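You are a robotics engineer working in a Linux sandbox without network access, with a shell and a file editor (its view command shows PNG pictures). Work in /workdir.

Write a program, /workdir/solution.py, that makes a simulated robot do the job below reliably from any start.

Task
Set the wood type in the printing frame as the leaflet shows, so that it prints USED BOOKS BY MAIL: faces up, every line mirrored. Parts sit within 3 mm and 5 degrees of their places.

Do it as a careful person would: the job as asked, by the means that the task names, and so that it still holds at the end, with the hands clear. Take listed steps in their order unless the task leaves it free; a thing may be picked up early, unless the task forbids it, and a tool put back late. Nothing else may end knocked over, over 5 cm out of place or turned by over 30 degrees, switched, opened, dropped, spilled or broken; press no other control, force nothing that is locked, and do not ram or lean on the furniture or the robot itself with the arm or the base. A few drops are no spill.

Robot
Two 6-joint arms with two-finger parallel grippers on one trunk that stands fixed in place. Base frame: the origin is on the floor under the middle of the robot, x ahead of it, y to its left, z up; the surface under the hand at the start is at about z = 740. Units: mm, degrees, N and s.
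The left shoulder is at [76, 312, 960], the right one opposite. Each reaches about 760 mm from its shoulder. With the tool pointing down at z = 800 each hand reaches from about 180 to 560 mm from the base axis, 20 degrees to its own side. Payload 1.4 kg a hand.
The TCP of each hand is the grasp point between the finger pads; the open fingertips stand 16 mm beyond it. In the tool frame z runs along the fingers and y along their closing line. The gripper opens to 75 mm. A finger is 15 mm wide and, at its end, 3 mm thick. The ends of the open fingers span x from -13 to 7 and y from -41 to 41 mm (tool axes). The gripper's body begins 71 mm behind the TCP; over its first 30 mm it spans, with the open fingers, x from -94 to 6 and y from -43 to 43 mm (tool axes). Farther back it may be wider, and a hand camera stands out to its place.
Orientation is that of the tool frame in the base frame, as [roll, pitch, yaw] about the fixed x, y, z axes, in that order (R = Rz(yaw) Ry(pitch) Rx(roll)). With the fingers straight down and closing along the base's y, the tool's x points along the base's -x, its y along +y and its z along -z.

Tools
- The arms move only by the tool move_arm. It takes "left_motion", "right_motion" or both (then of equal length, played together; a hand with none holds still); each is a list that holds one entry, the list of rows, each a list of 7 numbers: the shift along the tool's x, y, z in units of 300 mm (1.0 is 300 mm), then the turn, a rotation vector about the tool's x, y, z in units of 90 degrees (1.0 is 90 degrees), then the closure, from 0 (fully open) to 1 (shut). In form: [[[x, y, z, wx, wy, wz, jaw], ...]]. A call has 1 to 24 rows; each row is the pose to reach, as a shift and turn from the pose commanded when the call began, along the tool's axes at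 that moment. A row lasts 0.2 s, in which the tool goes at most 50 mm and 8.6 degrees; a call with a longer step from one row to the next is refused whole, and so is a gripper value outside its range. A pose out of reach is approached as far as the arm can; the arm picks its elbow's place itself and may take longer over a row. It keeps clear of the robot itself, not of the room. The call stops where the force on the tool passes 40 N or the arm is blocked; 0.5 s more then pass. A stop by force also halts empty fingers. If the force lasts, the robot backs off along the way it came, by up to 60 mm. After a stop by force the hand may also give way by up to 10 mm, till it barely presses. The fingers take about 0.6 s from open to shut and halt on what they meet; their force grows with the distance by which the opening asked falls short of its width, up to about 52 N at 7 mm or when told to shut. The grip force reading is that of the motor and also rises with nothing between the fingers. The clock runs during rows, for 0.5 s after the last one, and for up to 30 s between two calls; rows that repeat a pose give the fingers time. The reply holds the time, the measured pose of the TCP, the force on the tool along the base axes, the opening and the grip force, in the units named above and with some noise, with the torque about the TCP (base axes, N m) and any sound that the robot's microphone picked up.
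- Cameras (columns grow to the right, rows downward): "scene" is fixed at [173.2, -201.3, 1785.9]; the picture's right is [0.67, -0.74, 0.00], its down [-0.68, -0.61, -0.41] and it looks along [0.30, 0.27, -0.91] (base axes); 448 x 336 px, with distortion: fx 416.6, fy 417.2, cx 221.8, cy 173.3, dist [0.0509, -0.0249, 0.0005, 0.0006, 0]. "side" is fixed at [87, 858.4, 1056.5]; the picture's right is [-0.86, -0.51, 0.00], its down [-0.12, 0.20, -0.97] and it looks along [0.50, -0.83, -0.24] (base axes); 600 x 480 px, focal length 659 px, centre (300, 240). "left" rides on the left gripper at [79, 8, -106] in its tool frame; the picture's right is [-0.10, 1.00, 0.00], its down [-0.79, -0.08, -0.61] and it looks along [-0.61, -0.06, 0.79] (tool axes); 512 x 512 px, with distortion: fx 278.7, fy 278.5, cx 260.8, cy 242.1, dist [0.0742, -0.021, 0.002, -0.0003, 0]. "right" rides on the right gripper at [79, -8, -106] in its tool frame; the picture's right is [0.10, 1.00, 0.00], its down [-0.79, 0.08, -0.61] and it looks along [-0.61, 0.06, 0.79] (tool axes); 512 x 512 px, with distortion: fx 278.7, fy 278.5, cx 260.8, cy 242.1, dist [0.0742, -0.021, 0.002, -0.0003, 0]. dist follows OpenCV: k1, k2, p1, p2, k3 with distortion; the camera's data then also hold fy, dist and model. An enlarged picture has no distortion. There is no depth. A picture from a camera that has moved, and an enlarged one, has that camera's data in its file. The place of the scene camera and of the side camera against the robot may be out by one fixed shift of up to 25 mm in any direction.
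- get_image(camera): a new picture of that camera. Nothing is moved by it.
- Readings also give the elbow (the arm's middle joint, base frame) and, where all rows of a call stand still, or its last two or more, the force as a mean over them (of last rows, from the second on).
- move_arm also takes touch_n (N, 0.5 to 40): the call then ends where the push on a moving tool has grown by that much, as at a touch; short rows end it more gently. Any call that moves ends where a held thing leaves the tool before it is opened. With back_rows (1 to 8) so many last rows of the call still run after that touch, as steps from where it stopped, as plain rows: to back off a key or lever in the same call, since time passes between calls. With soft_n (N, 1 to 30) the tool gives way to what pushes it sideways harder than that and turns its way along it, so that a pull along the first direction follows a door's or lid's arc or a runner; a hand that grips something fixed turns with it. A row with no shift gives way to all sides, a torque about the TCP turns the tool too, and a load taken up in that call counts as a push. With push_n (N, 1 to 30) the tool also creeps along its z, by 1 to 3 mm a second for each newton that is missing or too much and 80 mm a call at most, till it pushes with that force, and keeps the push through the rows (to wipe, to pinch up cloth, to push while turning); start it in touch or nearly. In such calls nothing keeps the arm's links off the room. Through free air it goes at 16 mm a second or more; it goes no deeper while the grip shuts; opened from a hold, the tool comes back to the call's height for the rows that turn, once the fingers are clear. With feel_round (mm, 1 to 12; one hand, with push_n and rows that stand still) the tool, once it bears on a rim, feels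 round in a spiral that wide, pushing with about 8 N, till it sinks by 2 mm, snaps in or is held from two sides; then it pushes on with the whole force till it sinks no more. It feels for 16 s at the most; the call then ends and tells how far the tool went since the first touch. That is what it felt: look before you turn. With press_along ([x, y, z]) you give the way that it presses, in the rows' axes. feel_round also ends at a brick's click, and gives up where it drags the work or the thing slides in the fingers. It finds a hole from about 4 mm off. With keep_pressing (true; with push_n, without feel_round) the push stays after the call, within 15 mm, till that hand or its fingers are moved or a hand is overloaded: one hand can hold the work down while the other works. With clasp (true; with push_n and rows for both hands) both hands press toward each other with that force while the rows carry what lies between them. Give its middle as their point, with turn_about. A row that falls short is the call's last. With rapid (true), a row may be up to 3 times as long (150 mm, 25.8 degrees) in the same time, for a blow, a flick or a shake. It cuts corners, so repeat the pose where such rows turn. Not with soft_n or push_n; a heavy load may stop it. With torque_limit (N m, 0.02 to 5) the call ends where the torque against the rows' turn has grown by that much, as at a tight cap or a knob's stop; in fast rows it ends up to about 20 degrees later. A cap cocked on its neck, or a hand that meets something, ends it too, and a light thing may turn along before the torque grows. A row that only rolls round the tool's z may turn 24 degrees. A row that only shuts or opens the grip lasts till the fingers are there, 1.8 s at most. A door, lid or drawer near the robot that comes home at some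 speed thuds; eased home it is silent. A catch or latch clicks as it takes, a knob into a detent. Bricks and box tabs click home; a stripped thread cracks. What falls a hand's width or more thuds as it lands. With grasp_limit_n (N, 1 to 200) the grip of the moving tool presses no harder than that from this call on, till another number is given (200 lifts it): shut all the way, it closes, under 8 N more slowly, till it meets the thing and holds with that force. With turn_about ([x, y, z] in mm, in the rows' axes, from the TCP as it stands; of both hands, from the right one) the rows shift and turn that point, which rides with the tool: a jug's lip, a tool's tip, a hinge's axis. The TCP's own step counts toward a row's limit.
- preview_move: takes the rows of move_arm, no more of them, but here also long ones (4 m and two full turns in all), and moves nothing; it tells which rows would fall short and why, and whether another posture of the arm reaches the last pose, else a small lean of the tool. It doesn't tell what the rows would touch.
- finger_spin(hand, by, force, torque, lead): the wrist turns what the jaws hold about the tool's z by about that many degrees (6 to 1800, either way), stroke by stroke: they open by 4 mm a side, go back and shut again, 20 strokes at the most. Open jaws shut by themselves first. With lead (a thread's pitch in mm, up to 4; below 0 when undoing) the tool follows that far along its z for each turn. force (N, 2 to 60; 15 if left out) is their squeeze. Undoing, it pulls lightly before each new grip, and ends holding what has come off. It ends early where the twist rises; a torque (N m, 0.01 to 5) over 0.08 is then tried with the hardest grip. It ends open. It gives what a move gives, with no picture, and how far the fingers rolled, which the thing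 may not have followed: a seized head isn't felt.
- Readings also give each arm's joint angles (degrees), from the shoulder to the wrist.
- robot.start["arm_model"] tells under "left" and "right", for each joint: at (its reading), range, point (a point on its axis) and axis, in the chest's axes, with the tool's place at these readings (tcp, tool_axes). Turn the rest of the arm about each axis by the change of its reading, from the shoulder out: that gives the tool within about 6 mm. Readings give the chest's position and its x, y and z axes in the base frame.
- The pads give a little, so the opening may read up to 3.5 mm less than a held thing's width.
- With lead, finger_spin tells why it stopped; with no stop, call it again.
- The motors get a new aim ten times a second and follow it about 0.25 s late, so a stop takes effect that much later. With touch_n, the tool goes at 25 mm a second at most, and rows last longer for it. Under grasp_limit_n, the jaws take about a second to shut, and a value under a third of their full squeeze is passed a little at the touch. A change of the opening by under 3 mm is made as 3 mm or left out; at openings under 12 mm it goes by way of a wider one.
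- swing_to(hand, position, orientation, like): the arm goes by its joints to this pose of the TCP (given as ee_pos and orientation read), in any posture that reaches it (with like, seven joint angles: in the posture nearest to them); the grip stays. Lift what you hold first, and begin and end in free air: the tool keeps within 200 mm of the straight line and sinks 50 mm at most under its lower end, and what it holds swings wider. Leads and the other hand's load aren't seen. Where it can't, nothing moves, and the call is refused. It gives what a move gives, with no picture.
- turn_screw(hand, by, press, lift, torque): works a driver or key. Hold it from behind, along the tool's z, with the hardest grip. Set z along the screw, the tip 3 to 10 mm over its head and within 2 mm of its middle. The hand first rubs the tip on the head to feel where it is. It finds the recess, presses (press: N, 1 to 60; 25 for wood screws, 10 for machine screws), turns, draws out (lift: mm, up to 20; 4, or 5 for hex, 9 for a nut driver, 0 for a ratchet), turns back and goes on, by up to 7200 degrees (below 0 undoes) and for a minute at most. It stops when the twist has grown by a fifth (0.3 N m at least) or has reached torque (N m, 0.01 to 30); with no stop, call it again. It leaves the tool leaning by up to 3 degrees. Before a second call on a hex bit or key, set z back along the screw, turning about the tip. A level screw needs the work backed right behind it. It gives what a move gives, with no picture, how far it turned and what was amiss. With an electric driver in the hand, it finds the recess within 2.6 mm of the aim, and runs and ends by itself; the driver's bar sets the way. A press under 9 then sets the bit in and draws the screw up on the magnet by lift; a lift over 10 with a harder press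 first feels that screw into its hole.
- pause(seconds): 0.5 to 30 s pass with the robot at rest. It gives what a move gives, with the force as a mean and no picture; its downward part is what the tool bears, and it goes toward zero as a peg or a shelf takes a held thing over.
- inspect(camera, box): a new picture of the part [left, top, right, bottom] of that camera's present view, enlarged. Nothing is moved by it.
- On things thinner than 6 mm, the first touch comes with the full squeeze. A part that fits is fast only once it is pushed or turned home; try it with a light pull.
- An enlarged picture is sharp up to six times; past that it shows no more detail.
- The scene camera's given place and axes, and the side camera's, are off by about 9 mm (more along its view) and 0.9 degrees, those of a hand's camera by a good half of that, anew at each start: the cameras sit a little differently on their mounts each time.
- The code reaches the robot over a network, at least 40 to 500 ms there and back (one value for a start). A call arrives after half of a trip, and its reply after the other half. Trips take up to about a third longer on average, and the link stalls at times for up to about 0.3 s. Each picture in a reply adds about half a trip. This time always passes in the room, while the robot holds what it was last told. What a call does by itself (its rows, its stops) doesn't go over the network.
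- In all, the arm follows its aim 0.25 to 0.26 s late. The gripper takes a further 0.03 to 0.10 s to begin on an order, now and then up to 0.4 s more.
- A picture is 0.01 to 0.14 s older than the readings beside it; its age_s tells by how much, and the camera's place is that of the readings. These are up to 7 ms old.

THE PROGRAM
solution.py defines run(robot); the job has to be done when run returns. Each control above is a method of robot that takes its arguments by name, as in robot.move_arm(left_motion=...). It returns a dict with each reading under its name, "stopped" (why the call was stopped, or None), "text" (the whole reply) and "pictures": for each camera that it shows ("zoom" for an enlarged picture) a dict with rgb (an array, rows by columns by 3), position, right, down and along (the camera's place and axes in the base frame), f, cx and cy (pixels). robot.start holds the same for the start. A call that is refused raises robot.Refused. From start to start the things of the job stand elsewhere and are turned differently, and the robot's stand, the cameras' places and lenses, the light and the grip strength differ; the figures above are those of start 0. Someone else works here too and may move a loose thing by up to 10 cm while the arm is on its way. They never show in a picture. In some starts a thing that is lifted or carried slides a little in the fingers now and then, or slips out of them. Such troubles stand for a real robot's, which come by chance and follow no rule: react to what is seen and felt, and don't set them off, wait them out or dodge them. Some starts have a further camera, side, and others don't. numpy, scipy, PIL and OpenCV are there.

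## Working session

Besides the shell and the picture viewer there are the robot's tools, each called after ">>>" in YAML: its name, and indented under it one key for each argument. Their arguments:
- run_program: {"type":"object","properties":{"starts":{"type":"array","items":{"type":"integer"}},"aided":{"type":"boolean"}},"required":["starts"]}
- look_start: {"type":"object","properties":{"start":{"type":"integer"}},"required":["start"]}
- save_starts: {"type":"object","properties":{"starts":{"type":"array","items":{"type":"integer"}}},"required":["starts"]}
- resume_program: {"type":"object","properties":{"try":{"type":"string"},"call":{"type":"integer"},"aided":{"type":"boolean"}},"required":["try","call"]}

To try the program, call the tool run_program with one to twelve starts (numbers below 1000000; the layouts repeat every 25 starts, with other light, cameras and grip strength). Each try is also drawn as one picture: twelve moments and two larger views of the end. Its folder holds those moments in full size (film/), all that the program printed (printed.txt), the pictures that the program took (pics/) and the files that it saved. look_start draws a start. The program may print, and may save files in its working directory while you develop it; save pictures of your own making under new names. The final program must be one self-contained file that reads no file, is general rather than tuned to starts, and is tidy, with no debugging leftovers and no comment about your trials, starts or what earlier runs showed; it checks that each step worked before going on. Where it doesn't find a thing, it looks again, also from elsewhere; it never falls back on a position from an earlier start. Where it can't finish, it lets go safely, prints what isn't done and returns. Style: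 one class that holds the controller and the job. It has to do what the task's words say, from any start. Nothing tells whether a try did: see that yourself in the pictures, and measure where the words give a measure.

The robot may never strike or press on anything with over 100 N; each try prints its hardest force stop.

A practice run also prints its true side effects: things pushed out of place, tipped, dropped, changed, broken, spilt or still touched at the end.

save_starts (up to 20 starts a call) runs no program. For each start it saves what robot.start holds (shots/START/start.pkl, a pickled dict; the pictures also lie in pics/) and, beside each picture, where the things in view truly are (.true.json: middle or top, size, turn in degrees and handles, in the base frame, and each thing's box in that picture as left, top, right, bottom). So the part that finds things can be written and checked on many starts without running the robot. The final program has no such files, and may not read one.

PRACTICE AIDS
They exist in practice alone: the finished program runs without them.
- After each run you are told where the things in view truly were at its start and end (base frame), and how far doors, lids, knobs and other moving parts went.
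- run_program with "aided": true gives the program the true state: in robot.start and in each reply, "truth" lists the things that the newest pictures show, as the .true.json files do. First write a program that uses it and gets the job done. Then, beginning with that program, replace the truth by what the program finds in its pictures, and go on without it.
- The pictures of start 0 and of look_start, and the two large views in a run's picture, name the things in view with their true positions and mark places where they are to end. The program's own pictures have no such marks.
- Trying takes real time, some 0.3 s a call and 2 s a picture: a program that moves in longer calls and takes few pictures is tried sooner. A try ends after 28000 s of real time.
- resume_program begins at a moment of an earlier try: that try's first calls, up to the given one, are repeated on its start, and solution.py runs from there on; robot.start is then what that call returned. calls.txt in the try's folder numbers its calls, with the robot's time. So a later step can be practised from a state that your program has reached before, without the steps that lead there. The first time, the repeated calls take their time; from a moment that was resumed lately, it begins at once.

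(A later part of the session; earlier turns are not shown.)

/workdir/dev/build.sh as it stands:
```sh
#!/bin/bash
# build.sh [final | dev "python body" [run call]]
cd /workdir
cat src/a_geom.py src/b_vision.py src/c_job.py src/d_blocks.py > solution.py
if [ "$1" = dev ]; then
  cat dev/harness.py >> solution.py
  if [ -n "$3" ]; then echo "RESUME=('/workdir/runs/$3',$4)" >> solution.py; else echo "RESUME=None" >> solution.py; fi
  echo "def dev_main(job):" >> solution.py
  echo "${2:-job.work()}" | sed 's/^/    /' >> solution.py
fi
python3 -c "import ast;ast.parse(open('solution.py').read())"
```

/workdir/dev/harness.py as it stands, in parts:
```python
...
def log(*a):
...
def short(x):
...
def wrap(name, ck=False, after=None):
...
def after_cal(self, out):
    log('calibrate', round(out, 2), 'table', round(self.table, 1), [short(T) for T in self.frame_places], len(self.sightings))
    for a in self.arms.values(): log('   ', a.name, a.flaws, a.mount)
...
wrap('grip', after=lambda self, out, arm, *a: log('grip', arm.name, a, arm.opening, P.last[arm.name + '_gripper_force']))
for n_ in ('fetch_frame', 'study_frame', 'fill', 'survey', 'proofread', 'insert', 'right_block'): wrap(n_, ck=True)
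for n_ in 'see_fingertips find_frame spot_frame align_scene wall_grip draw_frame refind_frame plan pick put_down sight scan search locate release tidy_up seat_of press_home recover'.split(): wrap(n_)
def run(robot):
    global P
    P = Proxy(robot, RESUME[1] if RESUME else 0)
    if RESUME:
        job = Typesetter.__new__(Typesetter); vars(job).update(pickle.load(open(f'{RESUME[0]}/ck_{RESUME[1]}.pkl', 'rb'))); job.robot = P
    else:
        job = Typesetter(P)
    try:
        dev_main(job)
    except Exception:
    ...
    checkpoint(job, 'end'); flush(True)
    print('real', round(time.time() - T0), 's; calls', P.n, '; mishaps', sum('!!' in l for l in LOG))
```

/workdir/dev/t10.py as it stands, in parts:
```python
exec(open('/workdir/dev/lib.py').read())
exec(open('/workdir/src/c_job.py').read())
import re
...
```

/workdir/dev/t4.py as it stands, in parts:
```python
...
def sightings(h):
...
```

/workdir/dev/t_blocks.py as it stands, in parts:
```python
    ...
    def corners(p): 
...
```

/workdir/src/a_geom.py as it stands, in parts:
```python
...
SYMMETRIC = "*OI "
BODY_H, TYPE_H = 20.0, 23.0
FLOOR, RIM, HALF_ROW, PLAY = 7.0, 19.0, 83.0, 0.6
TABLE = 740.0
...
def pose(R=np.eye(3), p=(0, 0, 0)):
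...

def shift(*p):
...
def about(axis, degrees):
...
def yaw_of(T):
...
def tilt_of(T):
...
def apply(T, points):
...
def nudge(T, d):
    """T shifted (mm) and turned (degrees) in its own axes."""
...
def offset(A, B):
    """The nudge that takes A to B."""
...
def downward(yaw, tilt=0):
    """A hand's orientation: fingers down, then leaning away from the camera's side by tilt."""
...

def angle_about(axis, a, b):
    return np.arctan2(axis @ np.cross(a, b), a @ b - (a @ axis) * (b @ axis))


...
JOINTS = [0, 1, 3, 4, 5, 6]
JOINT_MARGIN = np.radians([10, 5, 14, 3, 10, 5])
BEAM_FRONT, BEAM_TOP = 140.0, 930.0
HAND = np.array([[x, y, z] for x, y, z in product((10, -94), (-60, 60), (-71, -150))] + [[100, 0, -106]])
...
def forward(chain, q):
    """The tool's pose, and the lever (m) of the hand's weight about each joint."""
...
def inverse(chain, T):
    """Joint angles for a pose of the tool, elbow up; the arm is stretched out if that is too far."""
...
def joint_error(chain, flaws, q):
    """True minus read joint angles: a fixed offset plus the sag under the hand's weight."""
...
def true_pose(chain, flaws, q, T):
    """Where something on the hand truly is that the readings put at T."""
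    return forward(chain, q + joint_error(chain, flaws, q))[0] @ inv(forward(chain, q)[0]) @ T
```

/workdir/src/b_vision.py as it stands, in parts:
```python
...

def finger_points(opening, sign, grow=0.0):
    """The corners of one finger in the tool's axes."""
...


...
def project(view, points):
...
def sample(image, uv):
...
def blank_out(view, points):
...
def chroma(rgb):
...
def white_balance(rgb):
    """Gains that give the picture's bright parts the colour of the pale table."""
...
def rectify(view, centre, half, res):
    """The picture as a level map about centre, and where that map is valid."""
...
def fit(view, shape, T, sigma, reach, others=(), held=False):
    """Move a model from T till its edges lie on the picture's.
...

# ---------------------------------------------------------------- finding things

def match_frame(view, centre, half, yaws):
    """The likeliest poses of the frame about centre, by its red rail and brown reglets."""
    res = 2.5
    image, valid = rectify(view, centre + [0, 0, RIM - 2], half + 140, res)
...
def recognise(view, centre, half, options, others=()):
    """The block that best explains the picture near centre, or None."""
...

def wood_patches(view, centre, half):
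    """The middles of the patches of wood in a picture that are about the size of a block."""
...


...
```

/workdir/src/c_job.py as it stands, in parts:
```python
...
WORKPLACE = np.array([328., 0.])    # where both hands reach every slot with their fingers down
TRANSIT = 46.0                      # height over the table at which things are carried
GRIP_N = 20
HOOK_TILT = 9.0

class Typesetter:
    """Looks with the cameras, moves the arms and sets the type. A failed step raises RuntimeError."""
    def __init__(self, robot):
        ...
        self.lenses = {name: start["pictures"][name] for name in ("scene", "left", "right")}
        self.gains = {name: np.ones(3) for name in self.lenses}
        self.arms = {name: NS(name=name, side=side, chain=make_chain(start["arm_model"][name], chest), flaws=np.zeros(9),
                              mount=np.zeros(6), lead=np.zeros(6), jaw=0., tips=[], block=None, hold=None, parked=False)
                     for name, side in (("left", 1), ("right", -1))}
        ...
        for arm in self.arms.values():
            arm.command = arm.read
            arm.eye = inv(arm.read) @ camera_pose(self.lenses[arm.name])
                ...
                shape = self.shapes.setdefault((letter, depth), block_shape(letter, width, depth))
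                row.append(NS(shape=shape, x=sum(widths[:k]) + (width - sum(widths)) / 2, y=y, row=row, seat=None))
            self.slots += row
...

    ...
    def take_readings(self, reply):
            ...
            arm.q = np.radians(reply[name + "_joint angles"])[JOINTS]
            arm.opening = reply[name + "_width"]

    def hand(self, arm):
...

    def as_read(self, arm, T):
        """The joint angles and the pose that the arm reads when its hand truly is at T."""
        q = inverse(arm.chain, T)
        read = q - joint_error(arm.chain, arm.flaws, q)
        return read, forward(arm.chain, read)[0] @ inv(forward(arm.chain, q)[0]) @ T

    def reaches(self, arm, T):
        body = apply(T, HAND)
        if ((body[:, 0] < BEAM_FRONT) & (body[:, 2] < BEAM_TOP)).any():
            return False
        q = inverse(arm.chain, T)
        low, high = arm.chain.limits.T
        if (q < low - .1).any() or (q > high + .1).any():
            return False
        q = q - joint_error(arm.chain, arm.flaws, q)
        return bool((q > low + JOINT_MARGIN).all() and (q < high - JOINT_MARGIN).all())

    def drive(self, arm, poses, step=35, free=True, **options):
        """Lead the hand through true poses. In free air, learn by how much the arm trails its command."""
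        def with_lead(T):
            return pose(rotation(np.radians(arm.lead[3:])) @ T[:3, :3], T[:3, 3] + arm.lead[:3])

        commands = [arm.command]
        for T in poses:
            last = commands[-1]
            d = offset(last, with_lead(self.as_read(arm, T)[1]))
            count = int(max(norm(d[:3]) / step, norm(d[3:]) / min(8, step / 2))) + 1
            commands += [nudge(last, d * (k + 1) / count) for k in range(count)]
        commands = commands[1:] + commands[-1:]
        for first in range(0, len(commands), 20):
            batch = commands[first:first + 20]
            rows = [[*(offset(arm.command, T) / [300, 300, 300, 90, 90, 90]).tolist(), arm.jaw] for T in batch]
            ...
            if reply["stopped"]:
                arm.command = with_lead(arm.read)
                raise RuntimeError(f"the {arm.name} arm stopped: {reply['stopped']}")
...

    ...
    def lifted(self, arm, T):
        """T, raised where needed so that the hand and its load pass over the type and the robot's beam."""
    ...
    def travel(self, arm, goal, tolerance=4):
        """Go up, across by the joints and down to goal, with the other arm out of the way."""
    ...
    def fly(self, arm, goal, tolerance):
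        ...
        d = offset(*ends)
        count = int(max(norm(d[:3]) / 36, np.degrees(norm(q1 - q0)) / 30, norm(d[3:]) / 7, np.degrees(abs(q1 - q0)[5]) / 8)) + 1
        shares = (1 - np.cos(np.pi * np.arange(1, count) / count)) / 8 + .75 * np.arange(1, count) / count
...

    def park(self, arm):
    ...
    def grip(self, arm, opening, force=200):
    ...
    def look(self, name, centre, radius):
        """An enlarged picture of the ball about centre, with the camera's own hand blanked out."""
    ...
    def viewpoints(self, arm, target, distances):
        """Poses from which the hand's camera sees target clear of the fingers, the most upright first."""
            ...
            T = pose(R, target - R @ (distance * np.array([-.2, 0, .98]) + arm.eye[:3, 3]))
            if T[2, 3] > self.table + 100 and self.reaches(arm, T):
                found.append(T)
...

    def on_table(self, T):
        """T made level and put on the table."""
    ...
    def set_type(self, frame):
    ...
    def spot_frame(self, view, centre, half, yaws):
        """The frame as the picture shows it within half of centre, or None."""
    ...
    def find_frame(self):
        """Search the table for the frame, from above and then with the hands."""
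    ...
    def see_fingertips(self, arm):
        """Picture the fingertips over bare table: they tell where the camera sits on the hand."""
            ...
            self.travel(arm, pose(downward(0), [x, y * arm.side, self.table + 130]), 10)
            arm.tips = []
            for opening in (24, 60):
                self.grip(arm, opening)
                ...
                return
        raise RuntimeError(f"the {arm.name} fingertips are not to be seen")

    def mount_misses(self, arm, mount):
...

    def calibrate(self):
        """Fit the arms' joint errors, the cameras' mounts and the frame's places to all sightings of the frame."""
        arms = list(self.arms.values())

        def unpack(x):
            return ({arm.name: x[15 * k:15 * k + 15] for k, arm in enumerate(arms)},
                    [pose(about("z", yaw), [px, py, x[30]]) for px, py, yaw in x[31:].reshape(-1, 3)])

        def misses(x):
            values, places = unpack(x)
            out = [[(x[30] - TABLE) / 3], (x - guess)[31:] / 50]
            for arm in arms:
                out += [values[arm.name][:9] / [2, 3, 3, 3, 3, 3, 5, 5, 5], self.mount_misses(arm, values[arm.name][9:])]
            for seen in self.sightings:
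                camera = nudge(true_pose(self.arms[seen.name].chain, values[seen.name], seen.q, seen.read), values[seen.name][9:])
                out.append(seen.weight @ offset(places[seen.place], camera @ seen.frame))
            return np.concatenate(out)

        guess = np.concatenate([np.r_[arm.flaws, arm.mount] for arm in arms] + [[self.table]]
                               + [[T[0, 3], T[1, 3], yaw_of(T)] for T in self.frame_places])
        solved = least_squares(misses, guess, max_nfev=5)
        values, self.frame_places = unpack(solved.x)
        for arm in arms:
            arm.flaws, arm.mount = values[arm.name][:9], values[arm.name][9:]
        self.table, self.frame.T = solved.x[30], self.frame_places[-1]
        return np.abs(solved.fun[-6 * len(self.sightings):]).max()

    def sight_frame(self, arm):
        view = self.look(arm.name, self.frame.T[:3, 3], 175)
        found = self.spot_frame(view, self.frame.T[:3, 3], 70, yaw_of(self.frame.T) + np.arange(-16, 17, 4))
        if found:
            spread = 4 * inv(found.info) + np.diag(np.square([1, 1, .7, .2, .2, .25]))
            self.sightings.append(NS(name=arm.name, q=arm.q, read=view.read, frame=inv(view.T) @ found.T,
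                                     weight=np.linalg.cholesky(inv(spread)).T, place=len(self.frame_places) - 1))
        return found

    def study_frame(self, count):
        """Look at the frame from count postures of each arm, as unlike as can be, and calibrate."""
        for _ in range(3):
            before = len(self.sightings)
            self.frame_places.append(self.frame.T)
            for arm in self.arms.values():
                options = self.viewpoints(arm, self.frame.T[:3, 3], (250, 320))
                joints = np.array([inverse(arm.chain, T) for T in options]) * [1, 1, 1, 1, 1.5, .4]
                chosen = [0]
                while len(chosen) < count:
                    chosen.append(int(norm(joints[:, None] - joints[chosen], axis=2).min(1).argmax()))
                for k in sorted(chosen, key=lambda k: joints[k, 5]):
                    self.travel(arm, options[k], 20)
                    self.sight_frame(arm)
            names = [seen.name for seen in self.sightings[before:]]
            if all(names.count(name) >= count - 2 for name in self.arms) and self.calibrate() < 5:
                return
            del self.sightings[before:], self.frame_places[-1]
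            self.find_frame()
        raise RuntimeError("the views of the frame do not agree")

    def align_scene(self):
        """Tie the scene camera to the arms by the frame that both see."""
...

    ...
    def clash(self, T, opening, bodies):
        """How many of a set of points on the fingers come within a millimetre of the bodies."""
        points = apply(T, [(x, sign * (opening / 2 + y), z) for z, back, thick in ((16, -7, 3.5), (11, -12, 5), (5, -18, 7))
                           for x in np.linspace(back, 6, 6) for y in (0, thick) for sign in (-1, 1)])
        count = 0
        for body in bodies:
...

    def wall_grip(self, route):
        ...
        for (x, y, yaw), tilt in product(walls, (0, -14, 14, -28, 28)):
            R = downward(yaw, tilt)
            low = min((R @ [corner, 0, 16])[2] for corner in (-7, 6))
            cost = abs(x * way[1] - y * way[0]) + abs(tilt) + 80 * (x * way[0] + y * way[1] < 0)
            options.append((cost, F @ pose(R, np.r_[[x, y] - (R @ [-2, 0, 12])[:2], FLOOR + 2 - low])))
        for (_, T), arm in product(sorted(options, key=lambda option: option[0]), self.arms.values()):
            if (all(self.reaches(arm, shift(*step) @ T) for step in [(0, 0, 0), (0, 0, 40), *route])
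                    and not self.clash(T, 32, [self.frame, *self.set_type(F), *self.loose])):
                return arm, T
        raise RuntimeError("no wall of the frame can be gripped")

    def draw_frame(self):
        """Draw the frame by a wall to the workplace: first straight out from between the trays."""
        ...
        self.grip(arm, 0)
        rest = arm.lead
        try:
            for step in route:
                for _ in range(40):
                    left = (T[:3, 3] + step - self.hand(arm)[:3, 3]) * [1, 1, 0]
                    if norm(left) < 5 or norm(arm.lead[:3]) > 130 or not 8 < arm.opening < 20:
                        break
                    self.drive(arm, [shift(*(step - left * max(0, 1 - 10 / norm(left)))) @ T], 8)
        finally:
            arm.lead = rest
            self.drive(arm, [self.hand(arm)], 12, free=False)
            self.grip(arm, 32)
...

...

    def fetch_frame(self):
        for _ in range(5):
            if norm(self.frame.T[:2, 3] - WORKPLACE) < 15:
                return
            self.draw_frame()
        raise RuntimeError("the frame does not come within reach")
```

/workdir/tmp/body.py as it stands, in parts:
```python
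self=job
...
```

View /workdir/tmp/a.png

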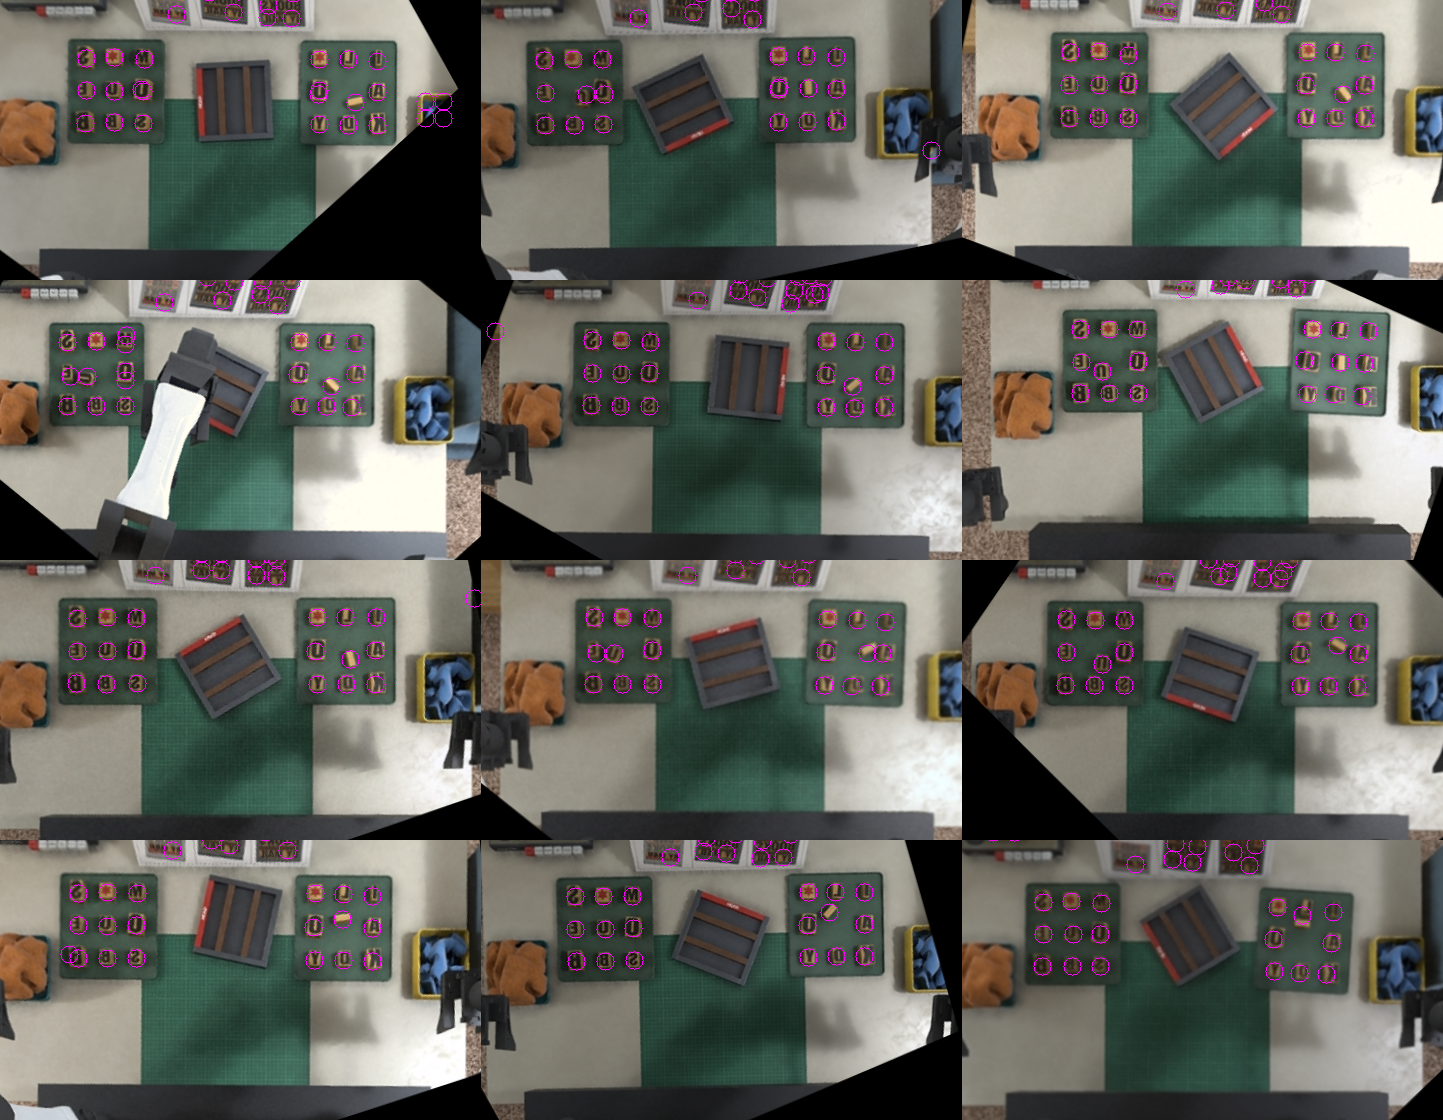

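```bash
cd /workdir && python3 - <<'EOF'
p='src/a_geom.py'; s=open(p).read()
s=s.replace('''    return forward(chain, q + joint_error(chain, flaws, q))[0] @ inv(forward(chain, q)[0]) @ T
''','''    return shift(*flaws[9:]) @ forward(chain, q + joint_error(chain, flaws, q))[0] @ inv(forward(chain, q)[0]) @ T
''')
s=s.replace('''"""Where something on the hand truly is that the readings put at T."""''','''"""Where something on the hand truly is that the readings put at T; the last flaws shift the whole arm."""''')
s=s.replace('''def angle_about(''','''def pinch_pose(R, point, height):
    """The hand's pose in orientation R with its pads over point and its fingertips down at height."""
    lowest = min((R @ [corner, 0, 16])[2] for corner in (-7, 6))
    return pose(R, np.r_[point - (R @ [-2, 0, 12])[:2], height - lowest])


def angle_about(''')
open(p,'w').write(s)

p='src/c_job.py'; s=open(p).read()
def rep(a,b):
    global s
    assert s.count(a)==1,(a,s.count(a)); s=s.replace(a,b)
def between(a,b,new):
    global s
    i=s.index(a); j=s.index(b,i); s=s[:i]+new+s[j:]
rep('flaws=np.zeros(9)','flaws=np.zeros(12)')
rep('''GRIP_N = 20
''','''HOVER = 31.0                        # height over a grip from which the hand looks at it
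GRIP_N = 20
''')
rep('''row.append(NS(shape=shape, x=sum(widths[:k]) + (width - sum(widths)) / 2, y=y, row=row, seat=None))''',
    '''row.append(NS(shape=shape, x=sum(widths[:k]) + width / 2 - HALF_ROW, y=y, row=row, index=k, seat=None))''')
rep('''            arm.opening = reply[name + "_width"]
''','''            arm.opening, arm.force = reply[name + "_width"], np.array(reply[name + "_wrist_force"])
''')
between('    def as_read(','    def drive(','''    def as_read(self, arm, T):
        """The joint angles and the pose that the arm reads when its hand truly is at T."""
        T = shift(*-arm.flaws[9:]) @ T
        q = inverse(arm.chain, T)
        read = q - joint_error(arm.chain, arm.flaws, q)
        return read, forward(arm.chain, read)[0] @ inv(forward(arm.chain, q)[0]) @ T

    def strain(self, arm, *poses):
        """How near the poses bring the arm to the ends of its joints; infinite if one is out of reach."""
        worst = 0
        for T in poses:
            body = apply(T, HAND)
            if (body[:, 2] < np.where(body[:, 0] < BEAM_FRONT, BEAM_TOP, self.table + 36)).any():
                return np.inf
            q = inverse(arm.chain, shift(*-arm.flaws[9:]) @ T)
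            if q[2] < arm.chain.limits[2, 0]:
                return np.inf
            q = q - joint_error(arm.chain, arm.flaws, q)
            room = np.degrees(np.minimum(q - arm.chain.limits[:, 0], arm.chain.limits[:, 1] - q)) - JOINT_MARGIN
            if room.min() < 0:
                return np.inf
            worst = max(worst, np.clip(1 - room / [10, 10, 25, 10, 10, 12], 0, 1).sum())
        return worst

    def reaches(self, arm, *poses):
        return self.strain(arm, *poses) < np.inf

''')
rep('commands = commands[1:] + commands[-1:]','commands = commands[1:] + commands[-1:] * (3 if step > 20 else 1)')
rep('''        for first in range(0, len(commands), 20):
            batch = commands[first:first + 20]''','''        for first in range(0, len(commands), 22):
            batch = commands[first:first + 22]''')
rep('arm.command = with_lead(arm.read)','arm.command = arm.read')
rep('np.degrees(norm(q1 - q0)) / 30, norm(d[3:]) / 7, np.degrees(abs(q1 - q0)[5]) / 8)) + 1','norm(d[3:]) / 7, np.degrees(abs(q1 - q0).max()) / 7)) + 1')
between('    def calibrate(','    def sight_frame(','''    def calibrate(self):
        """Fit the arms' flaws, the cameras' mounts and the frame's places to all sightings of the frame.

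        Sightings that disagree with the rest are dropped.
        """
        arms = list(self.arms.values())

        def unpack(x):
            return ({arm.name: np.split(x[18 * k:18 * k + 18], [12]) for k, arm in enumerate(arms)},
                    [pose(about("z", yaw), [px, py, x[36]]) for px, py, yaw in x[37:].reshape(-1, 3)])

        def misses(x):
            values, places = unpack(x)
            out = [[(x[36] - TABLE) / 1], (x - guess)[37:] / 50]
            for arm in arms:
                flaws, mount = values[arm.name]
                out += [flaws / [1, 1.5, 1.5, 3, 3, 3, 4, 4, 4, 15, 15, 10], self.mount_misses(arm, mount)]
            for seen in self.sightings:
                flaws, mount = values[seen.name]
                camera = nudge(true_pose(self.arms[seen.name].chain, flaws, seen.q, seen.read), mount)
                out.append(seen.weight @ offset(places[seen.place], camera @ seen.frame))
            return np.concatenate(out)

        guess = x = np.concatenate([np.r_[arm.flaws, arm.mount] for arm in arms] + [[self.table]]
                                   + [[T[0, 3], T[1, 3], yaw_of(T)] for T in self.frame_places])
        while self.sightings:
            solved = least_squares(misses, x, max_nfev=4)
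            x, errors = solved.x, norm(solved.fun[-6 * len(self.sightings):].reshape(-1, 6), axis=1)
            if errors.max() < 5:
                break
            del self.sightings[errors.argmax()]
        values, self.frame_places = unpack(x)
        for arm in arms:
            arm.flaws, arm.mount = values[arm.name]
        self.table, self.frame.T = x[36], self.frame_places[-1]

''')
between('    def study_frame(','    def align_scene(','''    def study_frame(self, count):
        """Look at the frame from count postures of each arm, as unlike as can be, and calibrate."""
        place = len(self.frame_places)
        self.frame_places.append(self.frame.T)
        for arm in self.arms.values():
            options = self.viewpoints(arm, self.frame.T[:3, 3], (270, 330))
            joints = np.array([inverse(arm.chain, T) for T in options]) * [1, 1, 1, 1, 1.5, .4]
            chosen = [0]
            while len(chosen) < count:
                chosen.append(int(norm(joints[:, None] - joints[chosen], axis=2).min(1).argmax()))
            for k in sorted(chosen, key=lambda k: joints[k, 5]):
                self.travel(arm, options[k], 20)
                self.sight_frame(arm)
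        self.calibrate()
        agreed = [seen.name for seen in self.sightings if seen.place == place]
        if any(agreed.count(name) < count - 1 for name in self.arms):
            self.sightings = [seen for seen in self.sightings if seen.place != place]
            del self.frame_places[place]
            raise RuntimeError("the views of the frame do not agree")
        self.align_scene()

''')
rep('if T[2, 3] > self.table + 100 and self.reaches(arm, T):','if T[2, 3] > self.table + 100 and self.strain(arm, T) < .6:')
between('        points = apply(T, [(x, sign * (opening / 2 + y), z)','        count = 0','''        sections = ((16, -7, 3.5), (11, -12, 5), (5, -18, 7), (-5, -28, 10), (-20, -43, 15))
        points = apply(T, [(x, sign * (opening / 2 + y), z) for z, back, thick in sections
                           for x in np.linspace(back, 6, 6) for y in (0, thick) for sign in (-1, 1)])
''')
between('            R = downward(yaw, tilt)\n            low =','        for (_, T), arm in','''            cost = abs(x * way[1] - y * way[0]) + abs(tilt) + 80 * (x * way[0] + y * way[1] < 0)
            options.append((cost, F @ pinch_pose(downward(yaw, tilt), [x, y], FLOOR + 2)))
''')
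between('            if (all(self.reaches(arm, shift(*step) @ T)','                return arm, T','''            if (self.reaches(arm, *(shift(*step) @ T for step in [(0, 0, 0), (0, 0, 40), *route]))
                    and not self.clash(T, 32, self.obstacles())):
''')
between('        rest = arm.lead\n','        finally:','''        rest = arm.lead
        try:
            for step in route:
                for _ in range(40):
                    here = self.hand(arm)[:3, 3]
                    left = (T[:3, 3] + step - here)[:2]
                    if norm(left) < 6 or norm(arm.force[:2]) > 30 or not 8 < arm.opening < 20:
                        break
                    ahead = np.r_[left * min(1, 14 / norm(left)), np.clip((arm.force[2] + 4) * .7, -3, 6)]
                    self.drive(arm, [pose(T[:3, :3], here + ahead)], 10)
''')
between('    def fetch_frame(','            self.draw_frame()','''    def fetch_frame(self):
        for _ in range(5):
            if norm(self.frame.T[:2, 3] - WORKPLACE) < 25:
                return
''')
open(p,'w').write(s)
p='src/a_geom.py'; s=open(p).read()
rep('JOINT_MARGIN = np.radians([10, 5, 14, 3, 10, 5])','JOINT_MARGIN = np.array([10, 5, 14, 3, 10, 5])')
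open(p,'w').write(s)
EOF
cat > src/d_blocks.py <<'EOF'

    # ------------------------------------------------------------ finding the blocks

    def obstacles(self, but=None):
        return [self.frame, *self.set_type(self.frame.T), *(block for block in self.loose if block is not but)]

    def missing(self):
        """The shapes of the blocks that are neither set nor known to lie anywhere."""
        wanted = [slot.shape for slot in self.slots if slot.seat is None]
        for block in self.loose:
            wanted = without(wanted, block.shape)
        return wanted

    def on_frame(self, point, margin):
        return (np.abs(apply(inv(self.frame.T), point)[:2]) < np.array([97, 91]) + margin).all()

    def unknown_wood(self, view, centre, half):
        for known in self.obstacles()[1:]:
            blank_out(view, apply(known.T, known.shape.corners + np.sign(known.shape.corners - [0, 0, 1]) * [2, 2, 3]))
        return sorted((point for point in wood_patches(view, centre, half) if point[0] > BEAM_FRONT
                       and min(norm((point - arm.chain.points[0])[:2]) for arm in self.arms.values()) < 720),
                      key=lambda point: point[0] + abs(point[1]) / 3)

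    def identify(self, view, point, tipped):
        """Add the block at point to the loose ones, if it is one of those missing and shows clearly."""
        shapes = {shape.name: shape for shape in self.missing()}.values()
        options = [(shape, about("z", yaw) @ R) for shape in shapes for R in (TIPPED if tipped else [np.eye(3)])
                   for yaw in range(0, 360, 9)]
        for level in (FLOOR, RIM, FLOOR + TYPE_H) if self.on_frame(point, 10) else (2,):
            found = options and recognise(view, point + [0, 0, level], 20, options, self.obstacles())
            if found and in_full_view(view, found) and all(norm(middle(found) - middle(b)) > 12 for b in self.obstacles()[1:]):
                self.loose.append(found)
                return

    def scan(self, name, centre, half, tipped):
        """Look closely at each patch of wood that a camera shows within half of centre."""
        patches = self.unknown_wood(self.look(name, centre, half), centre, half)
        while patches and self.missing():
            group = [point for point in patches if norm(point - patches[0]) < 118]
            aim = (np.min(group, 0) + np.max(group, 0)) / 2
            view = self.look(name, aim + [0, 0, BODY_H], 95)
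            tried = []
            for _ in range(14):
                fresh = [point for point in self.unknown_wood(view, aim, 95) if norm(point - aim) < 80
                         and all(norm(point - other) > 8 for other in tried)]
                if fresh:
                    tried.append(fresh[0])
                    self.identify(view, fresh[0], tipped)
            patches = [point for point in patches[1:] if norm(point - aim) > 65]

    def survey(self):
        """Find all loose blocks: from above first, then with the hands' cameras, upright ones before tipped ones."""
        before, self.loose = self.loose, []
        for arm in self.arms.values():
            self.park(arm)
        centre = np.array([430, 0, self.table])
        self.find_spots(self.look("scene", centre, 420))
        for tipped in (False, True):
            if self.missing():
                self.scan("scene", centre, 600, tipped)
        for arm in self.arms.values():
            for x, y in ((330, 60), (560, 80), (590, 290), (560, 450), (330, 300)):
                centre = np.array([x, y * arm.side, self.table])
                for T in self.viewpoints(arm, centre, (330, 270))[:1] if self.missing() else ():
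                    self.travel(arm, T, 20)
                    for tipped in (False, True):
                        if self.missing():
                            self.scan(arm.name, centre, 190, tipped)
        for block in self.loose:
            if block.shape.letter in SYMMETRIC and tilt_of(block.T) < 45:
                earlier = [b for b in before if b.shape is block.shape and norm(middle(b) - middle(block)) < 130]
                if block.T[:3, 1] @ (earlier[0].T[:3, 1] if earlier else [1, 0, 0]) < 0:
                    block.T = block.T @ pose(about("z", 180))

    def find_spots(self, view):
        """List places to put a block down, with how uneven the table looks there."""
        self.spots = []
        for x, y in product(range(230, 520, 47), range(-282, 283, 47)):
            image, valid = rectify(view, np.array([x, y, self.table]), 38, 3)
            colours = chroma(cv2.blur(image, (3, 3))).reshape(-1, 2)
            self.spots.append(NS(place=np.array([x, y, self.table]), doubt=12 * colours.std(0).sum() + 3 * (not valid.all())))

    def sight(self, arm, block):
        """Measure anew where a loose block lies. False if it lies the other way round than was thought."""
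        foot = np.r_[middle(block)[:2], apply(block.T, block.shape.corners)[:, 2].min()]
        view = self.look(arm.name, middle(block), 60)
        ends = (0,) if block.shape.letter in SYMMETRIC else (0, 180)
        fits = [recognise(view, foot, 18, [(block.shape, about("z", turn) @ block.T[:3, :3] @ about("z", end))
                                           for turn in (-8, 0, 8)], self.obstacles(block)) for end in ends]
        if not any(fits):
            raise RuntimeError(f"the {block.shape.name} block is no longer where it lay")
        k = np.argmax([found.score + .04 * (end == 0) if found else 0 for found, end in zip(fits, ends)])
        block.T = fits[k].T
        if tilt_of(block.T) < 4:
            block.T = pose(about("z", yaw_of(block.T)), block.T[:3, 3])
        return k == 0

    # ------------------------------------------------------------ planning

    def grips(self, block):
        """The ways in which a hand can take a block where it lies, the best first."""
        size = np.array([block.shape.width, block.shape.depth, BODY_H])
        others, ways = self.obstacles(block), []
        for axis, sign, tilt in product((0, 1), (1, -1), (0, 10, -10, 20, -20, 28, -28, 36)):
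            y = sign * block.T[:3, axis]
            if abs(y[2]) > .5:
                continue
            x = np.cross(y, [0, 0, 1]) / norm(y[:2])
            base = pose(np.c_[x, y, np.cross(x, y)], middle(block))
            top = np.abs(base[:3, 2] @ block.T[:3, :3]) @ size / 2
            for bite, slack in product((9, 6.5) if axis and tilt_of(block.T) < 45 else (11, 6.5), (8, 5, 3)):
                T = base @ pinch_pose(downward(0, tilt), [0, 0], top - bite)
                if not self.clash(T, size[axis] + 2 * slack, others):
                    for arm in self.arms.values():
                        cost = abs(tilt) / 15 + (8 - slack) / 3 + (bite < 9) + 2 * self.strain(arm, T, shift(0, 0, HOVER) @ T)
                        ways.append(NS(arm=arm, hold=inv(T) @ block.T, width=size[axis], slack=slack, cost=cost,
                                       direct=axis == 1 and abs(tilt) <= 10 and tilt_of(block.T) < 20))
                    break
        return sorted((way for way in ways if way.cost < np.inf), key=lambda way: way.cost)

    def hooked(self, slot, side, x, inside, z, tilt):
        """A block's pose in the frame: tilted toward one long wall of its row, its low edge inside of it and at z."""
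        edge = slot.y + side * ((slot.shape.depth + PLAY) / 2 - inside)
        return shift(x, edge, z) @ pose(about("x", -side * tilt)) @ shift(0, -side * slot.shape.depth / 2, 0)

    def slot_strain(self, arm, hold, slot, side):
        seats = (self.hooked(slot, side, slot.x, 0, z, tilt) for z, tilt in ((FLOOR, 0), (RIM, HOOK_TILT), (TRANSIT, HOOK_TILT)))
        return self.strain(arm, *(self.frame.T @ T @ inv(hold) for T in seats))

    def slot_cost(self, arm, hold, slot):
        return 3 * min(self.slot_strain(arm, hold, slot, side) for side in (-1, 1))

    def slot_grips(self, slot):
        """The upright grips with which a hand can set a block into slot."""
        holds = [inv(pinch_pose(downward(yaw), [0, 0], BODY_H - 9)) for yaw in (0, 180)]
        ways = [NS(arm=arm, hold=hold, cost=self.slot_cost(arm, hold, slot)) for arm, hold in product(self.arms.values(), holds)]
        return [way for way in ways if way.cost < np.inf]

    def resting_poses(self, block, hold):
        """Poses of a held block on the free spots of the table, as upright as the hand's tilt allows."""
        lean = np.degrees(np.arctan2(hold[0, 2], -hold[2, 2]))
        tilt = np.clip(lean, -28, 40)
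        points = np.vstack([apply(hold, block.shape.corners), finger_points(0, 1)])
        others = [middle(b) for b in self.loose if b is not block]
        for spot in self.spots:
            if not self.on_frame(spot.place, 52) and all(norm(spot.place - other) > 75 for other in others):
                for yaw in range(0, 360, 30):
                    R = downward(yaw, tilt)
                    place = spot.place - np.r_[(R @ hold[:3, 3])[:2], (points @ R.T)[:, 2].min()]
                    yield NS(T=pose(R, place) @ hold, cost=spot.doubt + abs(lean - tilt) / 3)

    def best_rest(self, block, way, slot):
        """Where to put a block down that is held this way, so that it can best be taken up for slot."""
        onward = self.slot_grips(slot) if slot else []
        best = NS(T=None, cost=np.inf)
        rests = list(self.resting_poses(block, way.hold))
        for rest in rests:
            rest.cost += (norm(rest.T[:2, 3] - block.T[:2, 3]) + norm(rest.T[:2, 3] - self.frame.T[:2, 3])) / 400
        for rest in sorted(rests, key=lambda rest: rest.cost):
            if rest.cost > best.cost:
                break
            hand = rest.T @ inv(way.hold)
            rest.cost += 2 * self.strain(way.arm, hand, shift(0, 0, HOVER) @ hand)
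            if rest.cost < best.cost and onward and tilt_of(rest.T) < 30:
                hands = [self.on_table(rest.T) @ inv(then.hold) for then in onward]
                rest.cost += min(12, *(then.cost + 2 * self.strain(then.arm, T, shift(0, 0, HOVER) @ T) + .3 * (then.arm is not way.arm)
                                       for then, T in zip(onward, hands)))
            best = min(best, rest, key=lambda option: option.cost)
        return best

    def plan(self, block, slot):
        """The grip for a block's next move, and where it is put down if it cannot go straight into slot."""
        ways = self.grips(block)
        best = NS(cost=np.inf, way=None, rest=None)
        for way in ways if slot else ():
            cost = way.cost + self.slot_cost(way.arm, way.hold, slot) if way.direct else np.inf
            if cost < best.cost:
                best = NS(cost=cost, way=way, rest=None)
        for way in ways:
            if way.cost + 3 < best.cost:
                rest = self.best_rest(block, way, slot)
                if way.cost + 3 + rest.cost < best.cost:
                    best = NS(cost=way.cost + 3 + rest.cost, way=way, rest=rest.T)
        return best

    # ------------------------------------------------------------ handling the blocks

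    def lower(self, arm, goal):
        """Sink to goal, unless something is in the way."""
        self.drive(arm, [goal], 12, free=False)
        if self.hand(arm)[2, 3] - goal[2, 3] > 5:
            raise RuntimeError(f"something is under the {arm.name} hand")

    def rise(self, arm):
        self.drive(arm, [self.lifted(arm, shift(0, 0, 3) @ self.hand(arm))], 14)

    def holding(self, arm):
        return arm.block is not None and abs(arm.opening + 1 - arm.width) < 3.5

    def release(self, arm, slack):
        self.grip(arm, arm.width + 2 * slack)
        arm.block = None
        self.rise(arm)

    def measure_hold(self, arm, view, others):
        """Measure how the block sits between the fingers; it may have slid or swung."""
        if not self.holding(arm):
            raise RuntimeError(f"the {arm.block.shape.name} block has slipped from the fingers")
        across = np.abs(arm.hold[1, :3]) > .7
        sigma = np.r_[np.where(across, 1.5, 4), np.where(across, 6, 1.5)]
        hand, best = self.hand(arm), None
        for slide, swing in product((0, 4, -4), (0, 12, -12)):
            guess = hand @ shift(0, 0, 12 + slide) @ pose(about("y", swing)) @ shift(0, 0, -12) @ arm.hold
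            found = fit(view, arm.block.shape, guess, sigma, 3.5, others, held=True)
            if best is None or found.score > best.score + .05:
                best = found
            if best.score > .75:
                break
        if best.score < .5:
            raise RuntimeError(f"the {arm.block.shape.name} block is not seen between the fingers")
        arm.hold, arm.block.T = inv(hand) @ best.T, best.T

    def pick(self, block, way):
        """Take a block up. False if the close look calls for another plan."""
        arm = way.arm
        self.grip(arm, way.width + 2 * way.slack)
        self.travel(arm, shift(0, 0, HOVER) @ block.T @ inv(way.hold), 3)
        for _ in range(5):
            if not self.sight(arm, block):
                return False
            goal = block.T @ inv(way.hold)
            miss = offset(shift(0, 0, HOVER) @ goal, self.hand(arm))
            if norm(miss[:2]) < 1 + way.slack / 5 and abs(miss[2]) < 6 and norm(miss[3:]) < 2.5:
                break
            self.move(arm, [shift(0, 0, HOVER) @ goal], 1.2)
        self.lower(arm, goal)
        self.move(arm, [goal], 1.5, 12)
        self.grip(arm, 0, GRIP_N)
        arm.block, arm.width, arm.hold = block, way.width, way.hold
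        self.loose = without(self.loose, block)
        if not self.holding(arm):
            raise RuntimeError(f"the fingers missed the {block.shape.name} block")
        self.rise(arm)
        return True

    def put_down(self, arm, target):
        """Put the held block on the table at target."""
        block, planned = arm.block, arm.hold
        self.travel(arm, shift(0, 0, HOVER) @ target @ inv(planned), 3)
        self.measure_hold(arm, self.look(arm.name, apply(self.hand(arm), [0, 0, 15]), 50), [])
        goal = target @ inv(arm.hold)
        if tilt_of(target) > 4 or not self.reaches(arm, goal):
            goal = target @ inv(planned)
        lowest = apply(goal, np.vstack([apply(arm.hold, block.shape.corners), finger_points(arm.width, 1)]))[:, 2].min()
        goal = shift(0, 0, self.table - lowest - .5) @ goal
        self.lower(arm, goal)
        block.T = self.hand(arm) @ arm.hold
        self.release(arm, 8)
        if tilt_of(block.T) < 15:
            block.T = self.on_table(block.T)
            self.loose.append(block)
        else:
            self.survey()

    # ------------------------------------------------------------ setting the type

    def see_row(self, arm, slot):
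        """A close picture of a slot, and the frame as it shows there."""
        view = self.look(arm.name, apply(self.frame.T, [slot.x, slot.y, RIM]), 90)
        held = [NS(shape=arm.block.shape, T=self.hand(arm) @ arm.hold)] if arm.block else []
        T = self.frame.T
        for reach in (5, 2):
            found = fit(view, self.frame.shape, T, [4, 4, 3, .5, .5, 1], reach, self.set_type(T) + held)
            T = found.T
        if found.score < .5 or norm(T[:3, 3] - self.frame.T[:3, 3]) > 9:
            raise RuntimeError("the frame is no longer where it stood")
        return view, T

    def see_held(self, arm, slot):
        """The frame's pose, and the held block's pose in it."""
        view, frame = self.see_row(arm, slot)
        self.measure_hold(arm, view, [NS(shape=self.frame.shape, T=frame), *self.set_type(frame)])
        return frame, inv(frame) @ arm.block.T

    def align(self, arm, slot, seat, tolerance):
        """Look and correct till the held block is at seat in the frame. Gives the frame's pose."""
        for _ in range(6):
            frame, block = self.see_held(arm, slot)
            if (np.abs(offset(seat, block)) < tolerance).all():
                return frame
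            goal = frame @ seat @ inv(arm.hold)
            if not self.reaches(arm, goal):
                break
            self.move(arm, [goal], .9, 10)
        raise RuntimeError(f"the {slot.shape.name} block cannot be brought over its slot")

    def room(self, slot):
        """From where to where along the row there is room for a slot's block."""
        before = [s.seat[0, 3] + s.shape.width / 2 for s in slot.row[:slot.index] if s.seat is not None]
        after = [s.seat[0, 3] - s.shape.width / 2 for s in slot.row[slot.index:] if s.seat is not None]
        return max([-HALF_ROW, *before]), min([HALF_ROW, *after])

    def insert(self, arm, slot):
        """Hook the block's low edge behind a long wall, swing it level, sink it and slide it up to its neighbour."""
        start, end = self.room(slot)
        clear, pushed = start + 3.5 + slot.shape.width / 2, slot.x - 4.5
        x = pushed if end - clear - slot.shape.width / 2 < 3 else clear
        if x == pushed and slot.index == 0:
            x = clear = (start + end) / 2
        sides = sorted((-1, 1), key=lambda side: self.slot_strain(arm, arm.hold, slot, side))
        sides = [side for side in sides if self.slot_strain(arm, arm.hold, slot, side) < np.inf]
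        for side in (sides * 4)[:4]:
            high, low = (self.hooked(slot, side, clear, 3, z, HOOK_TILT) for z in (FLOOR + TYPE_H + 6, RIM + 3))
            self.travel(arm, self.frame.T @ high @ inv(arm.hold), 2)
            frame = self.align(arm, slot, high, [2.5, 4, 4, 3, 3, 3])
            self.move(arm, [frame @ low @ inv(arm.hold)], .9, 10)
            frame = self.align(arm, slot, low, [1.5, 1.2, 1.2, 1.5, 1.2, .7])
            bite = apply(inv(arm.hold), finger_points(arm.width, 1))[:, 2].min()
            depth = max(FLOOR + .5, RIM + 1 - bite)
            if depth > RIM - 6:
                raise RuntimeError(f"the {slot.shape.name} block sits too deep between the fingers")
            steps = [(3, RIM + 3, HOOK_TILT), (3, RIM - 2.5, HOOK_TILT), (-4, RIM - 2.5, HOOK_TILT), (-4, RIM - 4, 0), (-3, depth, 0)]
            path = [frame @ self.hooked(slot, side, x, *step) @ inv(arm.hold) for step in steps for _ in range(2)]
            self.drive(arm, path, 5, free=False)
            frame, block = self.see_held(arm, slot)
            if apply(block, slot.shape.corners[::2])[:, 2].max() < RIM - 3:
                self.drive(arm, [frame @ shift(pushed, slot.y, depth) @ inv(arm.hold)] * 2, 4, free=False)
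                self.release(arm, 4.5)
                if not self.check_seat(*self.see_row(arm, slot), slot):
                    raise RuntimeError(f"the {slot.shape.name} block does not sit in its slot")
                return
            self.rise(arm)
        raise RuntimeError(f"the {slot.shape.name} block does not go into its slot")

    def check_seat(self, view, frame, slot):
        """Whether the picture shows the slot's block flat on the floor of its slot."""
        slot.seat = None
        others = [NS(shape=self.frame.shape, T=frame), *self.set_type(frame)]
        found = max((fit(view, slot.shape, frame @ shift(slot.x + gap, slot.y, FLOOR), [3, 1, 2, 2, 2, 2], 2.5, others)
                     for gap in (.5, 4)), key=lambda body: body.score)
        miss = offset(frame @ shift(slot.x + 2.5, slot.y, FLOOR), found.T)
        if found.score > .6 and (np.abs(miss) < [4.5, 1.5, 2.2, 3.5, 3.5, 3]).all():
            slot.seat = shift(slot.x + max(0, 2.5 + miss[0]), slot.y, FLOOR)
        return slot.seat is not None

    def proofread(self):
        """Look at the frame from above, and from elsewhere if in doubt, and note which slots are filled."""
        expected = [slot for slot in self.slots if slot.seat is not None]
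        unsure = list(self.slots)
        for arm in self.arms.values():
            self.travel(arm, self.viewpoints(arm, self.frame.T[:3, 3], (300, 260))[0], 10)
            view = self.look(arm.name, self.frame.T[:3, 3], 135)
            found = self.spot_frame(view, self.frame.T[:3, 3], 20, [yaw_of(self.frame.T)])
            if found:
                self.frame.T = self.on_table(found.T)
                unsure = [slot for slot in unsure if not self.check_seat(view, found.T, slot)]
                if all(slot.seat is not None for slot in expected):
                    return
        if not found:
            raise RuntimeError("the frame is no longer where it stood")

    # ------------------------------------------------------------ the job

    def advance(self, slot):
        """Make the next move toward filling slot: clear the way, regrip its block or set it."""
        if self.room(slot)[1] - slot.x < slot.shape.width / 2 + 1:
            crowding = next(s for s in slot.row[slot.index:] if s.seat is not None)
            self.loose.append(NS(shape=crowding.shape, T=self.frame.T @ crowding.seat))
            crowding.seat = None
        strays = [block for block in self.loose if self.on_frame(middle(block), 25)]
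        blocks = sorted(strays, key=lambda block: -block.T[2, 3])[:1] or [b for b in self.loose if b.shape is slot.shape]
        if not blocks:
            raise RuntimeError(f"the {slot.shape.name} block is not to be seen")
        moves = [(block, self.plan(block, slot if block.shape is slot.shape and len(strays) < 2 else None)) for block in blocks]
        block, move = min(moves, key=lambda option: option[1].cost)
        for neighbour in without(self.loose, block):
            if move.way is None and norm(middle(neighbour) - middle(block)) < 70:
                move = self.plan(neighbour, None)
                block = neighbour if move.way else block
        if move.way is None:
            raise RuntimeError(f"the {block.shape.name} block cannot be gripped")
        if self.pick(block, move.way):
            if move.rest is None:
                self.insert(move.way.arm, slot)
            else:
                self.put_down(move.way.arm, move.rest)

    def free_hands(self):
        """Lift the hands off the work and put down what they hold."""
        for arm in self.arms.values():
            if self.holding(arm):
                self.rise(arm)
                arm.block.T = self.hand(arm) @ arm.hold
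                rest = self.best_rest(arm.block, arm, None)
                for spot in self.spots:
                    spot.doubt += 2 * (norm(spot.place[:2] - rest.T[:2, 3]) < 60)
                self.put_down(arm, rest.T)
            elif not arm.parked:
                arm.block = None
                self.grip(arm, max(arm.opening + 6, 24))
                self.rise(arm)

    def take_stock(self):
        """Get ready, at the start or after a mishap: free the hands, then see how everything stands."""
        self.free_hands()
        for arm in self.arms.values():
            if len(arm.tips) < 2:
                self.see_fingertips(arm)
        self.find_frame()
        if not self.frame_places:
            self.study_frame(6)
        if len(self.frame_places) < 2:
            self.fetch_frame()
            self.study_frame(4)
        else:
            self.proofread()
            if not all(self.slot_grips(slot) for slot in self.slots if slot.seat is None):
                self.fetch_frame()
        self.survey()

    def work(self):
        for mishaps in range(25):
            try:
                self.take_stock()
                for _ in range(90):
                    if all(slot.seat is not None for slot in self.slots):
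                        self.proofread()
                    empty = [slot for slot in self.slots if slot.seat is None]
                    if not empty:
                        for arm in self.arms.values():
                            self.park(arm)
                        print("The type is set.")
                        return
                    self.advance(empty[0])
            except (RuntimeError, self.robot.Refused) as mishap:
                print(f"Taking stock again: {mishap}.")


def run(robot):
    Typesetter(robot).work()
EOF
python3 - <<'EOF'
p='/workdir/src/b_vision.py'; s=open(p).read()
def rep(a,b):
    global s
    assert s.count(a)==1,(a,s.count(a)); s=s.replace(a,b)
rep('''def finger_points(''','''def middle(block):
    return apply(block.T, [0, 0, BODY_H / 2])


def without(items, item):
    """The list without the first occurrence of that very item."""
    k = next((k for k, other in enumerate(items) if other is item), len(items))
    return items[:k] + items[k + 1:]


def finger_points(''')
rep('''def wood_patches(''','''def in_full_view(view, block):
    """Whether a block shows whole, and from high enough up for its letter to be read."""
    way = view.T[:3, 3] - middle(block)
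    shown = sample(view.free, project(view, apply(block.T, block.shape.points))[None])
    return way[2] > .6 * norm(way) and shown.mean() > .85


def wood_patches(''')
rep('''# ---------------------------------------------------------------- finding things
''','''# ---------------------------------------------------------------- finding things

TIPPED = [about("x", 90), about("x", -90), about("y", 90), about("y", -90), about("x", 180)]

''')
open(p,'w').write(s)
p='/workdir/src/c_job.py'; s=open(p).read()
rep('''        self.gains = {name: np.ones(3) for name in self.lenses}
''','''        self.gains = {"scene": white_balance(self.lenses["scene"]["rgb"]), "left": np.ones(3), "right": np.ones(3)}
''')
rep('block=None, hold=None, parked=False)','block=None, hold=None, width=0.,\n                              parked=False)')
rep('''        raise RuntimeError(f"the {arm.name} fingertips are not to be seen")''','''        arm.tips = []
        raise RuntimeError(f"the {arm.name} fingertips are not to be seen")''')
open(p,'w').write(s)

p='/workdir/dev/harness.py'; s=open(p).read()
rep("log('calibrate', round(out, 2), 'table'","log('calibrate', 'table'")
rep("for n_ in ('fetch_frame', 'study_frame', 'fill', 'survey', 'proofread', 'insert', 'right_block')","for n_ in ('fetch_frame', 'study_frame', 'advance', 'survey', 'proofread', 'insert', 'take_stock')")
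rep("plan pick put_down sight scan search locate release tidy_up seat_of press_home recover","plan pick put_down sight scan release free_hands align")
rep("def run(robot):\n    global P","""def after_hold(self, out, arm, view, others): log('hold', offset(pose(np.round(arm.hold[:3, :3])), arm.hold), 'score', round(max(f[4] for f in view.fits if f[0] is not None), 2), len(view.fits))
wrap('measure_hold', after=after_hold)
wrap('see_row', after=lambda self, out, *a: log('row', offset(self.frame.T, out[1]), round(out[0].fits[-1][4], 2)))
wrap('see_held', after=lambda self, out, arm, slot: log('held', offset(shift(slot.x, slot.y, FLOOR), out[1])))
def after_seat(self, out, view, frame, slot):
    f = max(view.fits[-2:], key=lambda f: f[4]); log('seat', short(slot), out, offset(frame @ shift(slot.x, slot.y, FLOOR), f[3]), round(f[4], 2))
wrap('check_seat', after=after_seat)
_ident = Typesetter.identify
def identify(self, view, point, tipped):
    n = len(self.loose); k = len(view.fits); _ident(self, view, point, tipped)
    log('identify', point, short(self.loose[-1]) if len(self.loose) > n else None, [(f[0], f[1], round(yaw_of(f[3])), round(float(f[4]), 2)) for f in view.fits[k:]])
Typesetter.identify = identify
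def run(robot):
    global P""")
rep("    print('real', round","    print('set', sum(s.seat is not None for s in job.slots), 'real', round")
open(p,'w').write(s)
EOF
sed -i 's/for mishaps in range(25)/for mishaps in range(MISHAPS)/' src/d_blocks.py; sed -i 's/^GRIP_N = 20/GRIP_N = 20\nMISHAPS = 25/' src/c_job.py
dev/build.sh dev "job.take_stock()"
```

```text
(no output)
```

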